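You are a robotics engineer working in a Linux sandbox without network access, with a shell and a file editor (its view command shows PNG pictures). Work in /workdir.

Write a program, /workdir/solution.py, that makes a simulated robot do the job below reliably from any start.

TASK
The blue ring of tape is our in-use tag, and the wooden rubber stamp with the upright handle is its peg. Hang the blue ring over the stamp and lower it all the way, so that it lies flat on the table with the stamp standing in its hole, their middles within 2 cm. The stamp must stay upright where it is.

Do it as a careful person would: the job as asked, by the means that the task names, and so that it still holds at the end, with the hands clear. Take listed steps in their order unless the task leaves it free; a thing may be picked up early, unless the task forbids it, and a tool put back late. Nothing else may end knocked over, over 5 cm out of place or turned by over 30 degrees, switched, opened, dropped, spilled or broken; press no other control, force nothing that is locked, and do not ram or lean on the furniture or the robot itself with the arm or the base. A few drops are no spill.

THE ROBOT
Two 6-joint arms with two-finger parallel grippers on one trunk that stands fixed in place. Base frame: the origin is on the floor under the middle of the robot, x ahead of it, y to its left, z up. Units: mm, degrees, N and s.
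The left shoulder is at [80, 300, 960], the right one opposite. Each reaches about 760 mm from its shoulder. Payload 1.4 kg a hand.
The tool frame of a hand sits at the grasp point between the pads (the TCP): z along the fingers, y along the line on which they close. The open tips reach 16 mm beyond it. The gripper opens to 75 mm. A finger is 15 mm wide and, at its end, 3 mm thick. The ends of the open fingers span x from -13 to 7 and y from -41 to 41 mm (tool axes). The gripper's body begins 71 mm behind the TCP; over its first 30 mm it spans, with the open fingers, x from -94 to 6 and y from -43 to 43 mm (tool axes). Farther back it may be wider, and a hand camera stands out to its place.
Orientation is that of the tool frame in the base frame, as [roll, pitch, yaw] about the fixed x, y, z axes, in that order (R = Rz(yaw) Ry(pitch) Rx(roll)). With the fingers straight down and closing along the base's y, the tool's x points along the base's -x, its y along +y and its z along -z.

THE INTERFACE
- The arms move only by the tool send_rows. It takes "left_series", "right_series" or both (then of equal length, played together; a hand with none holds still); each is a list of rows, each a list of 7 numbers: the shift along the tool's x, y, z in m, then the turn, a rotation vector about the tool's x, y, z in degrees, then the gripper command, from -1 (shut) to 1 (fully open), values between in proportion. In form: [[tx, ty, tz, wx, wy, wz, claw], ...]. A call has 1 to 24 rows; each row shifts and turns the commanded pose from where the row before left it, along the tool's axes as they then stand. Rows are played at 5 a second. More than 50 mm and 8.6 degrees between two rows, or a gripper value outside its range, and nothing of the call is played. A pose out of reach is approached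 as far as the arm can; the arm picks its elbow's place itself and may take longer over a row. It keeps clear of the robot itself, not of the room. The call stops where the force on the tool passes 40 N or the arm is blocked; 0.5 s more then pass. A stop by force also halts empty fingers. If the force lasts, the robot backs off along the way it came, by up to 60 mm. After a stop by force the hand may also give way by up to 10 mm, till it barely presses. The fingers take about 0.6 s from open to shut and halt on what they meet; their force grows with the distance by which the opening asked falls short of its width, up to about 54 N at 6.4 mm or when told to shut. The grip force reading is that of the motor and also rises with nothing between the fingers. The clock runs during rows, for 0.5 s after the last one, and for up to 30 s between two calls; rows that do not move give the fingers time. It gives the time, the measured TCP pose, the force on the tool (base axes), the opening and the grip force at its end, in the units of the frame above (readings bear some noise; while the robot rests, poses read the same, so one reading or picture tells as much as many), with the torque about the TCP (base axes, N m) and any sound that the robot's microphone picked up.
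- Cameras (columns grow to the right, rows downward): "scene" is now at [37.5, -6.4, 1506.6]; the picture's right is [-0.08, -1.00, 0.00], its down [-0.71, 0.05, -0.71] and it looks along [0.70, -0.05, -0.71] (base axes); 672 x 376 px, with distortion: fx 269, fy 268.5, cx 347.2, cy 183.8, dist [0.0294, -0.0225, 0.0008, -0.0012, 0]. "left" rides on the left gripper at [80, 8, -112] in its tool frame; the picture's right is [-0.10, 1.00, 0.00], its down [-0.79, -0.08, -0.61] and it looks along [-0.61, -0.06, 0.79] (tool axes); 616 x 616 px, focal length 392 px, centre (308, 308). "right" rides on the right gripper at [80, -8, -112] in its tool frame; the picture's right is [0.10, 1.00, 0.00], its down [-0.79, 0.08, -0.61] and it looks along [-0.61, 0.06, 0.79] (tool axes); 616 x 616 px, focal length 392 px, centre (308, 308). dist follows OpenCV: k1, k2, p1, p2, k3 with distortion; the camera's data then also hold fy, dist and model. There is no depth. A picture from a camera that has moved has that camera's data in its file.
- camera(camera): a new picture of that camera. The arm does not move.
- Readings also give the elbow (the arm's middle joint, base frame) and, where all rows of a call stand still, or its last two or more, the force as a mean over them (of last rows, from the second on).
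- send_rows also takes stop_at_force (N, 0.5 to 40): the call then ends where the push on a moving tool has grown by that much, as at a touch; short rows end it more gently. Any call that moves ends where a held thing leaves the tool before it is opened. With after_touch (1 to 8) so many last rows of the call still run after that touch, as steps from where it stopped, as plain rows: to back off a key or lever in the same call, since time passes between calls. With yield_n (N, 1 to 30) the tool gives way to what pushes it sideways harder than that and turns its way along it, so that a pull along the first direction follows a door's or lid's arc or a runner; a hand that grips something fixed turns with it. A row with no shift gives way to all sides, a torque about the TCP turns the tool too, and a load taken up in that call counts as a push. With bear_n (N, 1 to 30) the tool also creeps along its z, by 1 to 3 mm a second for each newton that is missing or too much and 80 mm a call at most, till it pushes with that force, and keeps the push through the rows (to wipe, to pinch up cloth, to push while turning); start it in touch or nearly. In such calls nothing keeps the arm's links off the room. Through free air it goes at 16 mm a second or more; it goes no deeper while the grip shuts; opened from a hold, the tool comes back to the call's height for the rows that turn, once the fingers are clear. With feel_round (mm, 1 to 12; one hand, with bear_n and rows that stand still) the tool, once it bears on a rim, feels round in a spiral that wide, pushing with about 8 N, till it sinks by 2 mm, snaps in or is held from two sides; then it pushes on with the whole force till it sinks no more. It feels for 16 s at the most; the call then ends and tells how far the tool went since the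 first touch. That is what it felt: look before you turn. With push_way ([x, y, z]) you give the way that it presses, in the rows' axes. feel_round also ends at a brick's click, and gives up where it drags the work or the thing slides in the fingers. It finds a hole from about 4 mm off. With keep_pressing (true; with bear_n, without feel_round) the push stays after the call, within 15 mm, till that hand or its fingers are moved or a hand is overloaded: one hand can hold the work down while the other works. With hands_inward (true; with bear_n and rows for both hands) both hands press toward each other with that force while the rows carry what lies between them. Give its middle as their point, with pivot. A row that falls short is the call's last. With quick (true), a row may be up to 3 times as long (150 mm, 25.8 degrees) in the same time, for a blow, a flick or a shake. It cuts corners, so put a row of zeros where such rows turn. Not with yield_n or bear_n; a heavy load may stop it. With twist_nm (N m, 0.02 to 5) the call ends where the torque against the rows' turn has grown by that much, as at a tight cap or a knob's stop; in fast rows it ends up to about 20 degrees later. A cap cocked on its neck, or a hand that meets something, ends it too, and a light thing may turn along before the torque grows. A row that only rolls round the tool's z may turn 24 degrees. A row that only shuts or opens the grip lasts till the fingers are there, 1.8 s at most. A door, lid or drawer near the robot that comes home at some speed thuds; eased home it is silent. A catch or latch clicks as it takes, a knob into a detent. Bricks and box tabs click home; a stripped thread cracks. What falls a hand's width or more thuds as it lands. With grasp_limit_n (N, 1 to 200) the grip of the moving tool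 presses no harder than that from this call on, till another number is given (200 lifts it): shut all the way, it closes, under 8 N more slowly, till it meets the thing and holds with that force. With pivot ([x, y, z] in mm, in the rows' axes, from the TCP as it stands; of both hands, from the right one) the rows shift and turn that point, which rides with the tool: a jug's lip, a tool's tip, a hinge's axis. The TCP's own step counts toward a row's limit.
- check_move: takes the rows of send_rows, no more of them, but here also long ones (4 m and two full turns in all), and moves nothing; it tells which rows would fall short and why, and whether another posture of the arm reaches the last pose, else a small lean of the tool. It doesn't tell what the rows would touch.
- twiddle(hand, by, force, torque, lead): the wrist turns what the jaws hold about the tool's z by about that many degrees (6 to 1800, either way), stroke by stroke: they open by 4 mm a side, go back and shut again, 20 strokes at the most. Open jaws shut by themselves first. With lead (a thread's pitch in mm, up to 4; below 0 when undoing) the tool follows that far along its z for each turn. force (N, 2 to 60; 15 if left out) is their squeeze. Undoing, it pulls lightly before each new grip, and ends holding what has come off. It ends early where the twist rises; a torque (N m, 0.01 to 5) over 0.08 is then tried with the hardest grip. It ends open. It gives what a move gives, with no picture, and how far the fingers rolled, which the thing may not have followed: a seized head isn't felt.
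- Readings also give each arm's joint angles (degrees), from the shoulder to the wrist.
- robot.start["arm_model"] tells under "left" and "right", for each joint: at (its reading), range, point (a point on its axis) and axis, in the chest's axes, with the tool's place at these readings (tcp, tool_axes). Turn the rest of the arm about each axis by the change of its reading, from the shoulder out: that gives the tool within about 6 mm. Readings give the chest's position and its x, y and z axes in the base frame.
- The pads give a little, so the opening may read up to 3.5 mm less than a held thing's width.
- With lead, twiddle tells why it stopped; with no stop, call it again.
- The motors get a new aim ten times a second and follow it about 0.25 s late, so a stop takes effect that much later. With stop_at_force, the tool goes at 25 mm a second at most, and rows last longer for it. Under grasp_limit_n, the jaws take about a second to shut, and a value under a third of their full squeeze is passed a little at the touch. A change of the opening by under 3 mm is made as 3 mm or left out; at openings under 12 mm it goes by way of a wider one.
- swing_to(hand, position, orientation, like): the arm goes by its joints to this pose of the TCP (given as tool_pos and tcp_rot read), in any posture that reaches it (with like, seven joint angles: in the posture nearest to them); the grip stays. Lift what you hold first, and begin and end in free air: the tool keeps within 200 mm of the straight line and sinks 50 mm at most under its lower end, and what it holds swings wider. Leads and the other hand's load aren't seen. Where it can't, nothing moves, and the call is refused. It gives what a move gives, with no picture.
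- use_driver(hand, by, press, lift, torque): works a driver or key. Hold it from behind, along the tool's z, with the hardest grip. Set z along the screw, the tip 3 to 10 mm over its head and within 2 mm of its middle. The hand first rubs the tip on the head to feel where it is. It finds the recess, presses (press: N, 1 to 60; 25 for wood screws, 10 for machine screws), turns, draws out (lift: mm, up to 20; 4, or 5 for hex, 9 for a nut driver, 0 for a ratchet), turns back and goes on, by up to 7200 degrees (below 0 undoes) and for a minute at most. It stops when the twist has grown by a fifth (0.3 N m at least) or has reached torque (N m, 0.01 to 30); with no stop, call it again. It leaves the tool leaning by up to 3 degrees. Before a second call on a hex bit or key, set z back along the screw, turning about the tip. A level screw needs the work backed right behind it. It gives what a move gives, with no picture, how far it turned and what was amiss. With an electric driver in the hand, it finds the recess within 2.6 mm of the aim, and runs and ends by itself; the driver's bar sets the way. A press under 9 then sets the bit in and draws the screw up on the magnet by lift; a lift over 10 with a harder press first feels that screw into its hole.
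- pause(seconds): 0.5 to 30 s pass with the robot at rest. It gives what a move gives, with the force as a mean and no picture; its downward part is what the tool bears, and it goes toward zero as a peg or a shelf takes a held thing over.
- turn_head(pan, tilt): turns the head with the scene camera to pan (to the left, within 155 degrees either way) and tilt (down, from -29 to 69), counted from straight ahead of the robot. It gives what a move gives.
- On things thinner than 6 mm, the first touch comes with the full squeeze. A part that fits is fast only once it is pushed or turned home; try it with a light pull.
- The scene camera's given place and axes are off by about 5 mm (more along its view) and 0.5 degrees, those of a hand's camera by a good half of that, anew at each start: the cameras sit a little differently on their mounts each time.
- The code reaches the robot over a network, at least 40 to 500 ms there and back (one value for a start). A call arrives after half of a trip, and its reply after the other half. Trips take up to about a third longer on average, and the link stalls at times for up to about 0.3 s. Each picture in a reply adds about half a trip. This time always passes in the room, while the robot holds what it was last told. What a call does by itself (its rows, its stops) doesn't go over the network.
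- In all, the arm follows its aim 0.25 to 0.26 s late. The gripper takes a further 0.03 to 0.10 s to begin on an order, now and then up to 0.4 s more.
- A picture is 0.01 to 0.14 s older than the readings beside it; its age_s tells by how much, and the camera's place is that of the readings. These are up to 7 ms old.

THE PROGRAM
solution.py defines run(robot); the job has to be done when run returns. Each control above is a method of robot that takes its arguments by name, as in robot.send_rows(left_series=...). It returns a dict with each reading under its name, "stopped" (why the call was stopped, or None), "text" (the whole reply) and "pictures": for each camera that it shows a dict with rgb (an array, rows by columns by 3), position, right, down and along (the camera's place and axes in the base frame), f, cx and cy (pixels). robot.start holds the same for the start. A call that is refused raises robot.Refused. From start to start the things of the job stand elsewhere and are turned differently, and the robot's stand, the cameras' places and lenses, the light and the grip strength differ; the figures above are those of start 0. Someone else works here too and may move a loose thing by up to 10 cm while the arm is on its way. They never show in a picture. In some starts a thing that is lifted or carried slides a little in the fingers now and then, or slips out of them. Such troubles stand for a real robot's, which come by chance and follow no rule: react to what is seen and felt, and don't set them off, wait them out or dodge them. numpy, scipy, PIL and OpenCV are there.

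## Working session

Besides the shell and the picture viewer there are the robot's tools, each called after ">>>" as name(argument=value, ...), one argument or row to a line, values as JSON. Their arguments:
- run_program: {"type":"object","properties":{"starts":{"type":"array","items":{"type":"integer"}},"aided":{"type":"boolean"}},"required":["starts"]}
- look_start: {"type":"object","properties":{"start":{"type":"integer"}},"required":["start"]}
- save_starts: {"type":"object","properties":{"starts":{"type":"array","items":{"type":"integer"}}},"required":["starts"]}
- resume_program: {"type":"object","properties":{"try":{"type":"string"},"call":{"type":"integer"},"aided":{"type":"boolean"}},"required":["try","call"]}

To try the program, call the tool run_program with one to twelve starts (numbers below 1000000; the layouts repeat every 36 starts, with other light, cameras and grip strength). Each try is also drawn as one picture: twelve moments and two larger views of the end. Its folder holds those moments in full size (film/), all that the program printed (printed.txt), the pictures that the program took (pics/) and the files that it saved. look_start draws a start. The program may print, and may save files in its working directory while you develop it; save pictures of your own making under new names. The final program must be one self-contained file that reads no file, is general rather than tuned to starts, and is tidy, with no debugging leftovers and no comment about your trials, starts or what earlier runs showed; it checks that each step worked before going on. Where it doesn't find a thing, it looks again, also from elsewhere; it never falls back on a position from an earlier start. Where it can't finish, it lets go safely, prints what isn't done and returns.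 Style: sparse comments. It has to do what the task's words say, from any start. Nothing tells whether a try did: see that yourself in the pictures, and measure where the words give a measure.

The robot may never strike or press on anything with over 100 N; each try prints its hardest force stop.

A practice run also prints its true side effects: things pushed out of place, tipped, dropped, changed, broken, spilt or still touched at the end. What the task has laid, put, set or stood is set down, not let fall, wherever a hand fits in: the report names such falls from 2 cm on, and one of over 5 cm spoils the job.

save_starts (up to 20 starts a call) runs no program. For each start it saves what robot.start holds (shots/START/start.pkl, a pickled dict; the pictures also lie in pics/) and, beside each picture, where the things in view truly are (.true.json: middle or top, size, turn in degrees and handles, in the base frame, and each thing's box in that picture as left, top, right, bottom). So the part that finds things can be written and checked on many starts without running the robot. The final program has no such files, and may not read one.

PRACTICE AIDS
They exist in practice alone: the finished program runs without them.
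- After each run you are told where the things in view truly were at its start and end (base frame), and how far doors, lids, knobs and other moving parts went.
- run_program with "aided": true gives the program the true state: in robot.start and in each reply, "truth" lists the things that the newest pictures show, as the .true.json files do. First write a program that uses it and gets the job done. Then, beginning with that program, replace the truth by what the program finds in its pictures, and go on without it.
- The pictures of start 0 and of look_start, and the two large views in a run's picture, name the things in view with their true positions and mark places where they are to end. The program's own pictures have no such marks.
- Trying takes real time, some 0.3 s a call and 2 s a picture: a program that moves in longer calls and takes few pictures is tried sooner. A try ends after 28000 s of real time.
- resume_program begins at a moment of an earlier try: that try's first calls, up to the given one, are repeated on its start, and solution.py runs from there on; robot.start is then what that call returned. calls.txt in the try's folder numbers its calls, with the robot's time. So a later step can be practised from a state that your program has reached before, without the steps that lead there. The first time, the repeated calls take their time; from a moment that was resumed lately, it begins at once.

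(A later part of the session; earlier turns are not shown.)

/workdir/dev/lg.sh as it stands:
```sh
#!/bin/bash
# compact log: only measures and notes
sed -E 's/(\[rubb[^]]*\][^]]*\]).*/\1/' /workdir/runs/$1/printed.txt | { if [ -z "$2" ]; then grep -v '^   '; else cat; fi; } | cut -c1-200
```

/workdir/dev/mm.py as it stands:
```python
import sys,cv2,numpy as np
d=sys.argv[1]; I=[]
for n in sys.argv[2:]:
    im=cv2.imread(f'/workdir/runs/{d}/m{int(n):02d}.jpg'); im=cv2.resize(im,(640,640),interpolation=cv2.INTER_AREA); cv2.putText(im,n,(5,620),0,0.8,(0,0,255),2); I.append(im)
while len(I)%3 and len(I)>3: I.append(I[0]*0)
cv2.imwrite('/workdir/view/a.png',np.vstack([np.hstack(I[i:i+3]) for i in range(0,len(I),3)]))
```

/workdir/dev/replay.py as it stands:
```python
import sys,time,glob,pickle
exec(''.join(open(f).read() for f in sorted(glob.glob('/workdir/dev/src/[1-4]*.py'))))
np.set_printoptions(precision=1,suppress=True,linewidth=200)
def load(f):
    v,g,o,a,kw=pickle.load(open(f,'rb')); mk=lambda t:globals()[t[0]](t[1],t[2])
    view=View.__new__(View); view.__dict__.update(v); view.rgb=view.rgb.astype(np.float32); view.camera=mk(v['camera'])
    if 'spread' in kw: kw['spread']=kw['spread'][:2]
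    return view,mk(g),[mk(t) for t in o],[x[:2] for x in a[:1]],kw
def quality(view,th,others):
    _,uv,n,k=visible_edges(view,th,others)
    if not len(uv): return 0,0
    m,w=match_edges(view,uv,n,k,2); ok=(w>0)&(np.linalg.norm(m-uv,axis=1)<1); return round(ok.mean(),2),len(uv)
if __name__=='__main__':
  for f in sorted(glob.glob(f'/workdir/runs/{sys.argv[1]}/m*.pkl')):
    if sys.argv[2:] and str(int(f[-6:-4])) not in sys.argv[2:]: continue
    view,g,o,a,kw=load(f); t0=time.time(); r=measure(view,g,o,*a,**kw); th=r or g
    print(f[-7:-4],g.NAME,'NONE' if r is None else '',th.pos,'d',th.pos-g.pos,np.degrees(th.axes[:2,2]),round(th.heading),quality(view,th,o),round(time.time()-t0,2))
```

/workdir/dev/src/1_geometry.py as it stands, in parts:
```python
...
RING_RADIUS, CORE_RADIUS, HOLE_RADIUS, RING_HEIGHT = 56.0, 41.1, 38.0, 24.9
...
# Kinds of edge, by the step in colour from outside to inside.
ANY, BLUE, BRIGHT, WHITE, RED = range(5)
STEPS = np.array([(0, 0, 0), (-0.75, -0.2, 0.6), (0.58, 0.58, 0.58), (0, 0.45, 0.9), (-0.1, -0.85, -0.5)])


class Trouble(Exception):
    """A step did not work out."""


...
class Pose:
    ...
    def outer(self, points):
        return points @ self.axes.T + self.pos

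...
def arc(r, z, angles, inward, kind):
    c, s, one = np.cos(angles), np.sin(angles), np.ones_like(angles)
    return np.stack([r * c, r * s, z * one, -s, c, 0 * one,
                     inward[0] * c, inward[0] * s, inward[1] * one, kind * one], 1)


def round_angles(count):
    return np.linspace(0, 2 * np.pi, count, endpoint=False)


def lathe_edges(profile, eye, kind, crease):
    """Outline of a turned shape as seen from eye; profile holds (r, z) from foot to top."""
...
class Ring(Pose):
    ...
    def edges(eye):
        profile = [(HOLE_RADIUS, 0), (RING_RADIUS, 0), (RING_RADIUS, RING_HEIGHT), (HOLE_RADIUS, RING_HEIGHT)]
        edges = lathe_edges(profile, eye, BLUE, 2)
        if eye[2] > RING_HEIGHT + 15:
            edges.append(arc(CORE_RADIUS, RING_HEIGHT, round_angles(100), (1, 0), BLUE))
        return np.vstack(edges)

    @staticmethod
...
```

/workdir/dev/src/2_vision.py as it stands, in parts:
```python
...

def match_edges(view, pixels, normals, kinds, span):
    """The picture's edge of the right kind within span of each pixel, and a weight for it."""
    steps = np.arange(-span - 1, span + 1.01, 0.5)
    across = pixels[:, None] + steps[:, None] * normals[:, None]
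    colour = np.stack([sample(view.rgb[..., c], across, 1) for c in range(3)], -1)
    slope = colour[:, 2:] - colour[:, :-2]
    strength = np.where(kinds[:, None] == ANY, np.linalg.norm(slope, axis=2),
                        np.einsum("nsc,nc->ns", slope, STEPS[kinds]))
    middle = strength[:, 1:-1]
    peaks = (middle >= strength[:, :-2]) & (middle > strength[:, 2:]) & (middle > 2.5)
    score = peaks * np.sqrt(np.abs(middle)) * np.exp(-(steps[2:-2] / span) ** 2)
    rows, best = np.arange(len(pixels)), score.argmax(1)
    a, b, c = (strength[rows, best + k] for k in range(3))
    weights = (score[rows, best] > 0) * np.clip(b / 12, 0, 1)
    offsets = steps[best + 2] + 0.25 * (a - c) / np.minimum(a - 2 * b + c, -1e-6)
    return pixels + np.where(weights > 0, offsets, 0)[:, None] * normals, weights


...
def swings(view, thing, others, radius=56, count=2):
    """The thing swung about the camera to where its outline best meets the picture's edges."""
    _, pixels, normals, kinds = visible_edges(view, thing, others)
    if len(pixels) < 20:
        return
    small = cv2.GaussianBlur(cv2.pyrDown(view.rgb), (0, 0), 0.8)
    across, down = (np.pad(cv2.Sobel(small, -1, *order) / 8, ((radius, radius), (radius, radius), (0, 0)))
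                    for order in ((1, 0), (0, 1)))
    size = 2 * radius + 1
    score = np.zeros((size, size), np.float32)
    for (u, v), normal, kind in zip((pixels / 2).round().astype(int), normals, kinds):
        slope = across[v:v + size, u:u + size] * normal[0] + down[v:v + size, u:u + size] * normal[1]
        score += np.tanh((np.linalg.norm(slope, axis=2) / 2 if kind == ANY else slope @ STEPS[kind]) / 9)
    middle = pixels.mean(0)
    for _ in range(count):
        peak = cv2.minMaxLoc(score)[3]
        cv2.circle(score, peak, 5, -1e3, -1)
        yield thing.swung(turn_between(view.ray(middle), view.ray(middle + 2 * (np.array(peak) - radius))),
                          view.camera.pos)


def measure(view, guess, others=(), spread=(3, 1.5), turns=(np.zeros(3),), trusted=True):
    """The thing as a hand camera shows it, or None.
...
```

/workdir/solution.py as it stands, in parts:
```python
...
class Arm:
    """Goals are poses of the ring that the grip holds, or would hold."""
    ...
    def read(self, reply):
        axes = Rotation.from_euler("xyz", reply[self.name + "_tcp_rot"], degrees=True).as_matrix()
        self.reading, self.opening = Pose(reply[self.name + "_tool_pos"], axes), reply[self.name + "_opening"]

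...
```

```bash
cd /workdir/dev; cat > exp3.py <<'EOF'

FORCE = @@F@@
np.set_printoptions(precision=1, suppress=True, linewidth=220)
def run(robot):
    arm = Arm(robot, "right")
    def rows(r):
        rep = robot.send_rows(right_series=r, grasp_limit_n=FORCE); arm.read(rep); return rep
    def up(d):
        v = arm.reading.axes.T @ np.array(d, float) / 1000
        return [*map(float, v), 0, 0, 0, -1]
    def show(tag, rep):
        r = robot.camera(camera="right")
        t = [x for x in r["truth"] if "mask" in x["name"]][0]
        print(tag, r["time_s"], "open", rep["right_opening"], "gf", rep["right_gripper_force"], "rel", np.array(t["centre"]) - arm.reading.pos, "tilt", t["tilt"], rep["stopped"])
    show("shut", rows([[0, 0, 0, 0, 0, 0, -1]] * 4))
    show("lift", rows([up((0, 0, 15))] * 3))
    for k in range(4):
        show("out", rows([up((-20, 0, 5))] * 4))
        show("back", rows([up((20, 0, -5))] * 4))
        show("out", rows([up((0, -20, 5))] * 4))
        show("back", rows([up((0, 20, -5))] * 4))
EOF
cat src/[1-3]*.py <(sed 's/@@F@@/200/' exp3.py) > ../solution.py
```

```text
(no output)
```

>>> resume_program(
  try="008_start6",
  call=18,
  aided=true,
)

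```text
start 6: the program crashed; ended at 40 s after 2 calls; force stops 0; side effects: blue tape is still touched; picture: runs/009_start6/film.png
truly, at the start (base frame, mm): masking tape middle [649.0, -82.0, 912.0], turned 113.0 degrees; work table top [970.0, 350.0, 900.0], turned -90.0 degrees; rubber stamp middle [616.0, 70.0, 939.0], turned -90.0 degrees; masking tape middle [750.0, 260.0, 912.0], turned -90.0 degrees
truly, at the end (base frame, mm): masking tape middle [651.0, -81.0, 913.0], turned 110.0 degrees; work table top [970.0, 350.0, 900.0], turned -90.0 degrees; rubber stamp middle [616.0, 70.0, 939.0], turned -90.0 degrees; masking tape middle [750.0, 260.0, 912.0], turned -90.0 degrees
Traceback (most recent call last):
  File "solution.py", line 607, in run
    show("shut", rows([[0, 0, 0, 0, 0, 0, -1]] * 4))
    ~~~~^^^^^^^^^^^^^^^^^^^^^^^^^^^^^^^^^^^^^^^^^^^^
  File "solution.py", line 606, in show
    print(tag, r["time_s"], "open", rep["right_opening"], "gf", rep["right_gripper_force"], "rel", np.array(t["centre"]) - arm.reading.pos, "tilt", t["tilt"], rep["stopped"])
               ~^^^^^^^^^^
KeyError: 'time_s'
```

```bash
cd /workdir/dev; sed -i 's/r\["time_s"\]/rep["time_s"]/' exp3.py; cat src/[1-3]*.py <(sed 's/@@F@@/200/' exp3.py) > ../solution.py
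```

```text
(no output)
```

>>> resume_program(
  try="008_start6",
  call=18,
  aided=true,
)

```text
start 6: the program ran to its end; ended at 79 s after 36 calls; force stops 0; side effects: blue tape is still touched; picture: runs/010_start6/film.png
truly, at the start (base frame, mm): masking tape middle [649.0, -82.0, 912.0], turned 113.0 degrees; work table top [970.0, 350.0, 900.0], turned -90.0 degrees; rubber stamp middle [616.0, 70.0, 939.0], turned -90.0 degrees; masking tape middle [750.0, 260.0, 912.0], turned -90.0 degrees
truly, at the end (base frame, mm): masking tape middle [652.0, -85.0, 965.0], turned 109.0 degrees; work table top [970.0, 350.0, 900.0], turned -90.0 degrees; rubber stamp middle [616.0, 70.0, 939.0], turned -90.0 degrees; masking tape middle [750.0, 260.0, 912.0], turned -90.0 degrees
shut 38.9 open 17.6 gf 57.6 rel [ -4.6  45.4 -17.2] tilt 0 None
lift 41.0 open 17.6 gf 57.6 rel [ -4.3  45.6 -17.6] tilt 1 None
out 43.4 open 17.2 gf 57.9 rel [ -1.5  42.5 -18.7] tilt 4 None
back 45.7 open 17.2 gf 57.7 rel [ -1.9  46.2 -18.1] tilt 5 None
out 47.9 open 17.2 gf 57.6 rel [ -1.7  45.6 -19.2] tilt 4 None
back 50.3 open 17.2 gf 57.8 rel [ -1.   44.2 -16.8] tilt 5 None
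out 52.6 open 16.8 gf 58.5 rel [ -0.6  43.3 -18.4] tilt 6 None
back 54.9 open 16.8 gf 58.4 rel [ -1.5  46.3 -18.4] tilt 7 None
out 57.2 open 16.8 gf 58.3 rel [ -0.5  45.9 -19.9] tilt 6 None
back 59.5 open 16.4 gf 57.7 rel [  0.1  45.5 -18.4] tilt 9 None
out 61.8 open 16.4 gf 57.6 rel [ -0.1  43.6 -19.1] tilt 8 None
back 64.1 open 16.4 gf 57.6 rel [  0.1  46.8 -18.4] tilt 10 None
out 66.5 open 16.4 gf 58.1 rel [  0.5  47.  -19.8] tilt 8 None
back 68.9 open 16.4 gf 57.7 rel [ -0.5  45.9 -19.4] tilt 9 None
out 71.2 open 16.4 gf 57.9 rel [  0.8  43.6 -19.9] tilt 8 None
back 73.4 open 16.4 gf 58.1 rel [ -0.1  47.2 -18.9] tilt 10 None
out 75.7 open 16.4 gf 58.5 rel [  1.   46.  -20.5] tilt 9 None
back 78.0 open 16.4 gf 57.8 rel [ -0.1  45.5 -19. ] tilt 9 None
```

```bash
cd /workdir/dev; ./lg.sh 008_start16 | cut -c1-190; python3 mm.py 008_start16 3 4 5
```

```text
>> survey 0
<< survey [520.5 -83.7 900. ] [589.9 115.7 900. ] -100 [mask [533.0, -90.0, 912.0] t0] [rubb [600.0, 112.0, 939.0] t0 y-90.0]
>> pick 15.2
 M1 blue ring  [ 527.1 -106.8  917.1] d[  6.6 -23.1  17.1] tilt [-1.   3.5] h-2 q0.99/325 0.1s [mask [533.0, -90.0, 912.0] t0] [rubb [600.0, 112.0, 939.0] t0 y-90.0]
 M2 blue ring  [529.9 -93.5 913.6] d[5.2 5.  2.5] tilt [-0.2  0.1] h2 q0.93/242 0.1s [mask [533.0, -90.0, 912.0] t0] [rubb [600.0, 112.0, 939.0] t0 y-90.0]
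 M3 blue ring  [529.5 -93.  914.6] d[-0.2  0.4  1.1] tilt [-0.2 -0. ] h2 q0.71/238 0.1s [mask [533.0, -90.0, 912.0] t0] [rubb [600.0, 112.0, 939.0] t0 y-90.0]
 M4 blue ring NONE [529.6 -93.3 945.7] d[0. 0. 0.] tilt [-0.   0.3] h2 q0.11/212 0.1s [mask [532.0, -90.0, 946.0] t0] [rubb [600.0, 112.0, 939.0] t0 y-90.0]
Trying again: the ring does not show in the fingers.
>> survey 44.9
<< survey None [585.9 115.7 900. ] -100 [mask [237.0, 585.0, 1024.0] t1] [rubb [600.0, 112.0, 939.0] t0 y-90.0]
>> hang 56.6
 M5 blue ring  [ 621.2  372.4 1020.9] d[-1.   2.  -0.2] tilt [-18.2  -3.4] h-31 q0.94/211 0.0s [mask [618.0, 363.0, 1018.0] t13] [rubb [600.0, 112.0, 939.0] t0 y-90.0]
 M6 stamp  [618.6 104.9 897.1] d[ 32.7 -10.8  -2.9] tilt [-6.9 -2.1] h-89 q0.83/134 0.5s [mask [618.0, 363.0, 1018.0] t13] [rubb [600.0, 112.0, 939.0] t0 y-90.0]
 M7 blue ring  [ 602.    99.4 1018.9] d[ 0.6 -0.3  0.2] tilt [-0.6 -0.1] h-70 q0.94/211 0.0s [mask [605.0, 99.0, 1023.0] t4] [rubb [600.0, 112.0, 939.0] t0 y-90.0]
 M8 stamp  [590.7 109.5 908.9] d[-12.3   9.3   6.9] tilt [3.  1.3] h-91 q0.79/81 0.1s [mask [605.0, 99.0, 1023.0] t4] [rubb [600.0, 112.0, 939.0] t0 y-90.0]
 M9 blue ring  [ 597.9  109.9 1018.4] d[0.1 0.  0.2] tilt [-0.3 -0.7] h-70 q0.94/209 0.0s [mask [599.0, 107.0, 1019.0] t1] [rubb [600.0, 112.0, 939.0] t0 y-90.0]
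 M10 stamp  [599.4 114.6 911.1] d[ 1.7  2.  -0.3] tilt [ 0.2 -0. ] h-91 q0.77/101 0.1s [mask [599.0, 107.0, 1019.0] t1] [rubb [600.0, 112.0, 939.0] t0 y-90.0]
 M11 blue ring  [597.  114.  982.2] d[-0.2 -0.5 -0.4] tilt [ 0.1 -0.1] h-70 q0.96/210 0.0s [mask [598.0, 111.0, 982.0] t0] [rubb [600.0, 112.0, 939.0] t0 y-90.0]
 M12 stamp  [599.7 115.1 912.2] d[-0.2  0.6  0.9] tilt [-0.5  0.1] h-91 q0.94/132 0.0s [mask [598.0, 111.0, 982.0] t0] [rubb [600.0, 112.0, 939.0] t0 y-90.0]
 M13 blue ring  [597.4 114.9 959.3] d[ 0.2  0.5 -0.3] tilt [-0.5  0. ] h-70 q0.95/199 0.0s [mask [598.0, 112.0, 960.0] t1] [rubb [600.0, 112.0, 939.0] t0 y-90.0]
 M14 stamp  [598.9 114.9 911.9] d[ 0.  -0.4  0.1] tilt [0.1 0.2] h-91 q0.94/138 0.0s [mask [598.0, 112.0, 960.0] t1] [rubb [600.0, 112.0, 939.0] t0 y-90.0]
 M15 blue ring  [598.1 114.4 940.6] d[-0.2  0.1  0.1] tilt [-0.1  0.1] h-70 q0.93/177 0.0s [mask [600.0, 111.0, 942.0] t0] [rubb [600.0, 112.0, 939.0] t0 y-90.0]
 M16 stamp  [598.7 114.7 910.6] d[-0.3 -0.5 -1.4] tilt [0.1 0.1] h-91 q0.92/84 0.0s [mask [600.0, 111.0, 942.0] t0] [rubb [600.0, 112.0, 939.0] t0 y-90.0]
 M17 blue ring  [596.6 114.8 924. ] d[-0.1 -0.2  0.3] tilt [ 0.2 -0. ] h-70 q0.92/189 0.0s [mask [598.0, 112.0, 926.0] t0] [rubb [600.0, 112.0, 939.0] t0 y-90.0]
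 M18 blue ring  [599.9 114.  911.5] d[0.1 0.1 0. ] tilt [-0.6  0.1] h-70 q0.93/190 0.0s [mask [601.0, 111.0, 913.0] t1] [rubb [600.0, 112.0, 939.0] t0 y-90.0]
>> let_go 99.7
<< hang skews [array([ 1.2,  4. , -1.7]), array([0., 0., 0.])]
>> inspect 106.6
 M19 blue ring  [600.1 116.  908.8] d[ 0.2  2.  -2.7] tilt [-0.2 -0.7] h-70 q0.99/306 0.0s [mask [601.0, 111.0, 912.0] t0] [rubb [600.0, 112.0, 939.0] t0 y-90.0]
 M20 stamp  [598.9 116.4 908.6] d[-0.1 -0.3  0.7] tilt [-0.3 -0.7] h-91 q0.95/150 0.0s [mask [601.0, 111.0, 912.0] t0] [rubb [600.0, 112.0, 939.0] t0 y-90.0]
<< inspect True
Done: the ring lies flat round the stamp.
```

View /workdir/view/a.png

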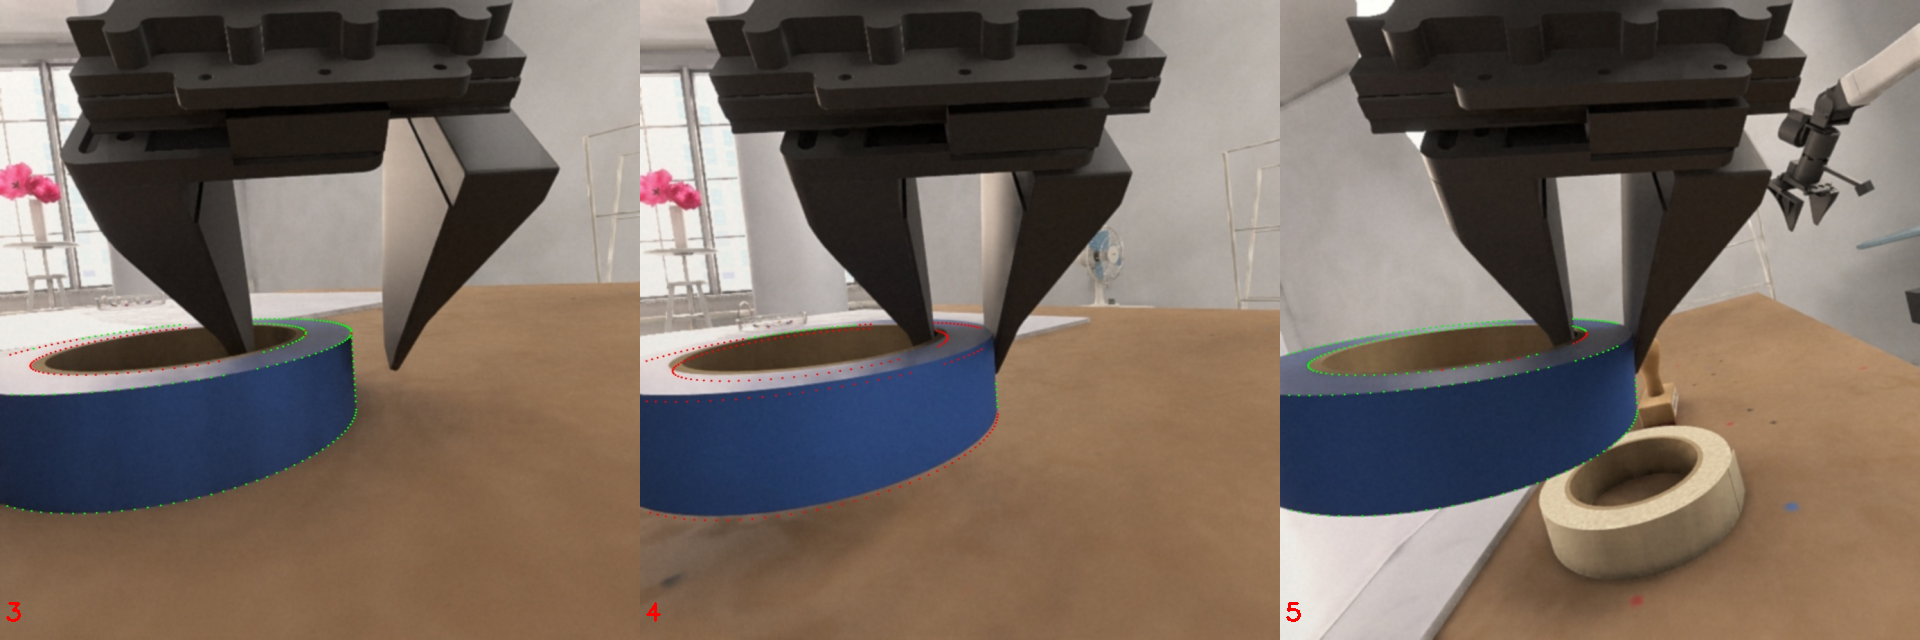

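```bash
cd /workdir/dev; grep -rh "out of reach\|commanded pose" ../runs/*/printed.txt | cut -c1-330 | sort | uniq -c | sort -rn | head -8
python3 - <<'EOF'
import re
p='/workdir/dev/src/1_geometry.py'; s=open(p).read()
s=s.replace('''ANY, BLUE, BRIGHT, WHITE, RED = range(5)
STEPS = np.array([(0, 0, 0), (-0.75, -0.2, 0.6), (0.58, 0.58, 0.58), (0, 0.45, 0.9), (-0.1, -0.85, -0.5)])
''','''ANY, BLUE, GLOSSY_BLUE, BRIGHT, WHITE, RED = range(6)
STEPS = np.array([(0, 0, 0), (-0.75, -0.2, 0.6), (-0.6, 0, 0.8), (0.58, 0.58, 0.58), (0, 0.45, 0.9),
                  (-0.1, -0.85, -0.5)])
''')
s=s.replace('''        edges = lathe_edges(profile, eye, BLUE, 2)
        if eye[2] > RING_HEIGHT + 15:
            edges.append(arc(CORE_RADIUS, RING_HEIGHT, round_angles(100), (1, 0), BLUE))
        return np.vstack(edges)
''','''        edges = np.vstack(lathe_edges(profile, eye, BLUE, 2))
        if eye[2] > RING_HEIGHT + 15:
            edges = np.vstack([edges, arc(CORE_RADIUS, RING_HEIGHT, round_angles(100), (1, 0), BLUE)])
            edges[(edges[:, 2] == RING_HEIGHT) & (edges[:, 9] == BLUE), 9] = GLOSSY_BLUE
        return edges
''')
open(p,'w').write(s)
EOF
cat > t_all.py <<'EOF'
from replay import *
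for d in sys.argv[1:]:
  out=[]
  for f in sorted(glob.glob(f'/workdir/runs/{d}/m*.pkl')):
    view,g,o,a,kw=load(f)
    if not isinstance(g,Ring): continue
    r=measure(view,g,o,(3,3),np.outer(np.arange(-30,31,6),view.camera.axes[:,0])); th=r or g
    out.append(f"{f[-6:-4]}:{'NONE' if r is None else quality(view,th,o)[0]}")
  print(d,*out)
EOF
python3 t_all.py 007_start0 008_start1 008_start6 008_start16 008_start21
sed -i 's/(-0.6, 0, 0.8), (0.58/(-0.75, -0.2, 0.6), (0.58/' src/1_geometry.py; echo old; python3 t_all.py 007_start0 008_start1 008_start6 008_start16 008_start21
sed -i 's/(-0.75, -0.2, 0.6), (0.58/(-0.6, 0, 0.8), (0.58/' src/1_geometry.py; grep -n "^STEPS" src/1_geometry.py
```

```text
      6 Trying again: a place is out of reach.
      1 right hand out of reach, approached as far as the arm can: row 4 (row 4: the arm can't take that pose from this posture; short by 4.0 mm and 0.0 degrees)
      1     105.9 r n35 at [ 475.1 -459.9 1027.4] h-21 t0.3 bias [0. 0. 0.] [0. 0. 0.] sl126 o0.0 F [1.0, -1.1, 0.5] stopped in row 16 (right hand): the held thing left the tool; the commanded pose is now the measured one
      1      37.8 l n2 at [501.5 438.7 924.2] h17 t0.1 bias [0. 0. 0.] [0. 0. 0.] sl151 o0.0 F [0.9, 0.9, -0.4] stopped in row 2 (left hand): the held thing left the tool; the commanded pose is now the measured one
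007_start0 01:0.99 02:0.91 03:0.94 04:0.91 05:0.83 06:0.89 07:0.86 09:0.93 11:0.87 13:0.76 15:0.83 17:0.84 18:0.87 19:0.96
008_start1 01:0.94 02:0.99 03:0.94 04:0.91 05:0.85 07:0.78 09:0.82 11:0.88 13:0.87 15:0.89 17:0.78 18:0.87 19:0.92
008_start6 01:0.99 02:0.99 03:0.99 04:0.92 05:0.87 06:0.9
008_start16 01:0.99 02:0.99 03:0.86 04:0.79 05:0.98 07:0.98 09:0.97 11:0.96 13:0.9 15:0.9 17:0.89 18:0.89 19:0.93
008_start21 01:0.88 02:0.86 03:0.73 04:0.91 05:0.83 06:0.74 07:0.72 08:0.89 10:0.94 12:0.88 14:0.8 16:0.78 18:0.76 19:0.82 20:0.89
old
007_start0 01:0.99 02:NONE 03:0.99 04:0.99 05:1.0 06:0.98 07:0.93 09:0.93 11:0.94 13:0.89 15:0.92 17:0.91 18:0.95 19:0.97
008_start1 01:0.94 02:0.99 03:1.0 04:0.98 05:0.91 07:0.92 09:0.92 11:0.91 13:0.89 15:0.89 17:0.87 18:0.93 19:0.92
008_start6 01:0.99 02:0.99 03:0.99 04:0.97 05:0.91 06:0.94
008_start16 01:0.99 02:0.93 03:0.71 04:NONE 05:0.94 07:0.94 09:0.94 11:0.96 13:0.95 15:0.93 17:0.92 18:0.93 19:0.99
008_start21 01:0.98 02:0.98 03:0.87 04:0.98 05:0.98 06:0.89 07:0.79 08:0.92 10:0.91 12:0.92 14:0.92 16:0.9 18:0.87 19:0.93 20:0.98
25:STEPS = np.array([(0, 0, 0), (-0.75, -0.2, 0.6), (-0.6, 0, 0.8), (0.58, 0.58, 0.58), (0, 0.45, 0.9),
```

```bash
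cd /workdir/dev; python3 - <<'EOF'
p='/workdir/dev/src/1_geometry.py'; s=open(p).read()
a=s.index('ANY, BLUE, GLOSSY_BLUE'); b=s.index('class Trouble')
s=s[:a]+'''ANY, BLUE, GLOSSY, BRIGHT, WHITE, RED = range(6)
STEPS = np.array([(0, 0, 0), (-0.75, -0.2, 0.6), (-0.75, -0.2, 0.6), (0.58, 0.58, 0.58), (0, 0.45, 0.9),
                  (-0.1, -0.85, -0.5)])
GLARE = np.array([-0.5, 0, 0.85])


'''+s[b:]
s=s.replace('GLOSSY_BLUE','GLOSSY')
open(p,'w').write(s)
p='/workdir/dev/src/2_vision.py'; s=open(p).read()
s=s.replace('''def match_edges(view''','''def contrast(slopes, kinds):
    """How strongly steps in colour show their kinds of edge."""
    strength = np.einsum("...c,...c", slopes, STEPS[kinds])
    if np.any(kinds == GLOSSY):
        strength = np.where(kinds == GLOSSY, np.maximum(strength, slopes @ GLARE), strength)
    return np.where(kinds == ANY, np.linalg.norm(slopes, axis=-1), strength) if np.any(kinds == ANY) else strength


def match_edges(view''')
s=s.replace('''    slope = colour[:, 2:] - colour[:, :-2]
    strength = np.where(kinds[:, None] == ANY, np.linalg.norm(slope, axis=2),
                        np.einsum("nsc,nc->ns", slope, STEPS[kinds]))
''','''    strength = contrast(colour[:, 2:] - colour[:, :-2], kinds[:, None])
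''')
s=s.replace('''np.tanh((np.linalg.norm(slope, axis=2) / 2 if kind == ANY else slope @ STEPS[kind]) / 9)''','''np.tanh(contrast(slope, kind) / (18 if kind == ANY else 9))''')
open(p,'w').write(s)
EOF
time python3 t_all.py 007_start0 008_start1 008_start6 008_start16 008_start21; grep -rh -B3 -A6 "out of reach, approached" ../runs/*/printed.txt | cut -c1-300 | head -30
```

```text
007_start0 01:0.99 02:NONE 03:0.99 04:0.99 05:1.0 06:1.0 07:0.93 09:0.94 11:0.95 13:0.9 15:0.91 17:0.92 18:0.95 19:0.97
008_start1 01:0.94 02:0.99 03:1.0 04:0.99 05:0.92 07:0.93 09:0.93 11:0.92 13:0.9 15:0.91 17:0.88 18:0.94 19:0.92
008_start6 01:0.99 02:0.99 03:0.99 04:1.0 05:0.91 06:0.94
008_start16 01:0.99 02:1.0 03:0.95 04:0.94 05:1.0 07:0.99 09:0.98 11:1.0 13:1.0 15:0.99 17:0.98 18:0.99 19:0.99
008_start21 01:0.98 02:0.99 03:0.98 04:0.99 05:0.99 06:0.98 07:0.96 08:0.99 10:0.96 12:0.95 14:0.97 16:0.94 18:0.9 19:0.95 20:0.99
right_gripper_force: 0.1
right_joint angles: [30.3, 53.9, 0.0, 21.0, 62.8, 69.5, -20.3]
right_elbow: [262.0, -182.1, 1114.9]
right hand out of reach, approached as far as the arm can: row 4 (row 4: the arm can't take that pose from this posture; short by 4.0 mm and 0.0 degrees)
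right joints allow a turn about the tool's z of: [0.0, -10.0]
chest position: [0.0, 0.2, 959.9]
chest axes: [[1.0, 0.0, 0.0], [0.0, 1.0, 0.0], [0.0, 0.0, 1.0]]
head pan, tilt: [-4.4, 45.0]
real	0m9.013s
user	0m9.184s
sys	0m0.072s
```

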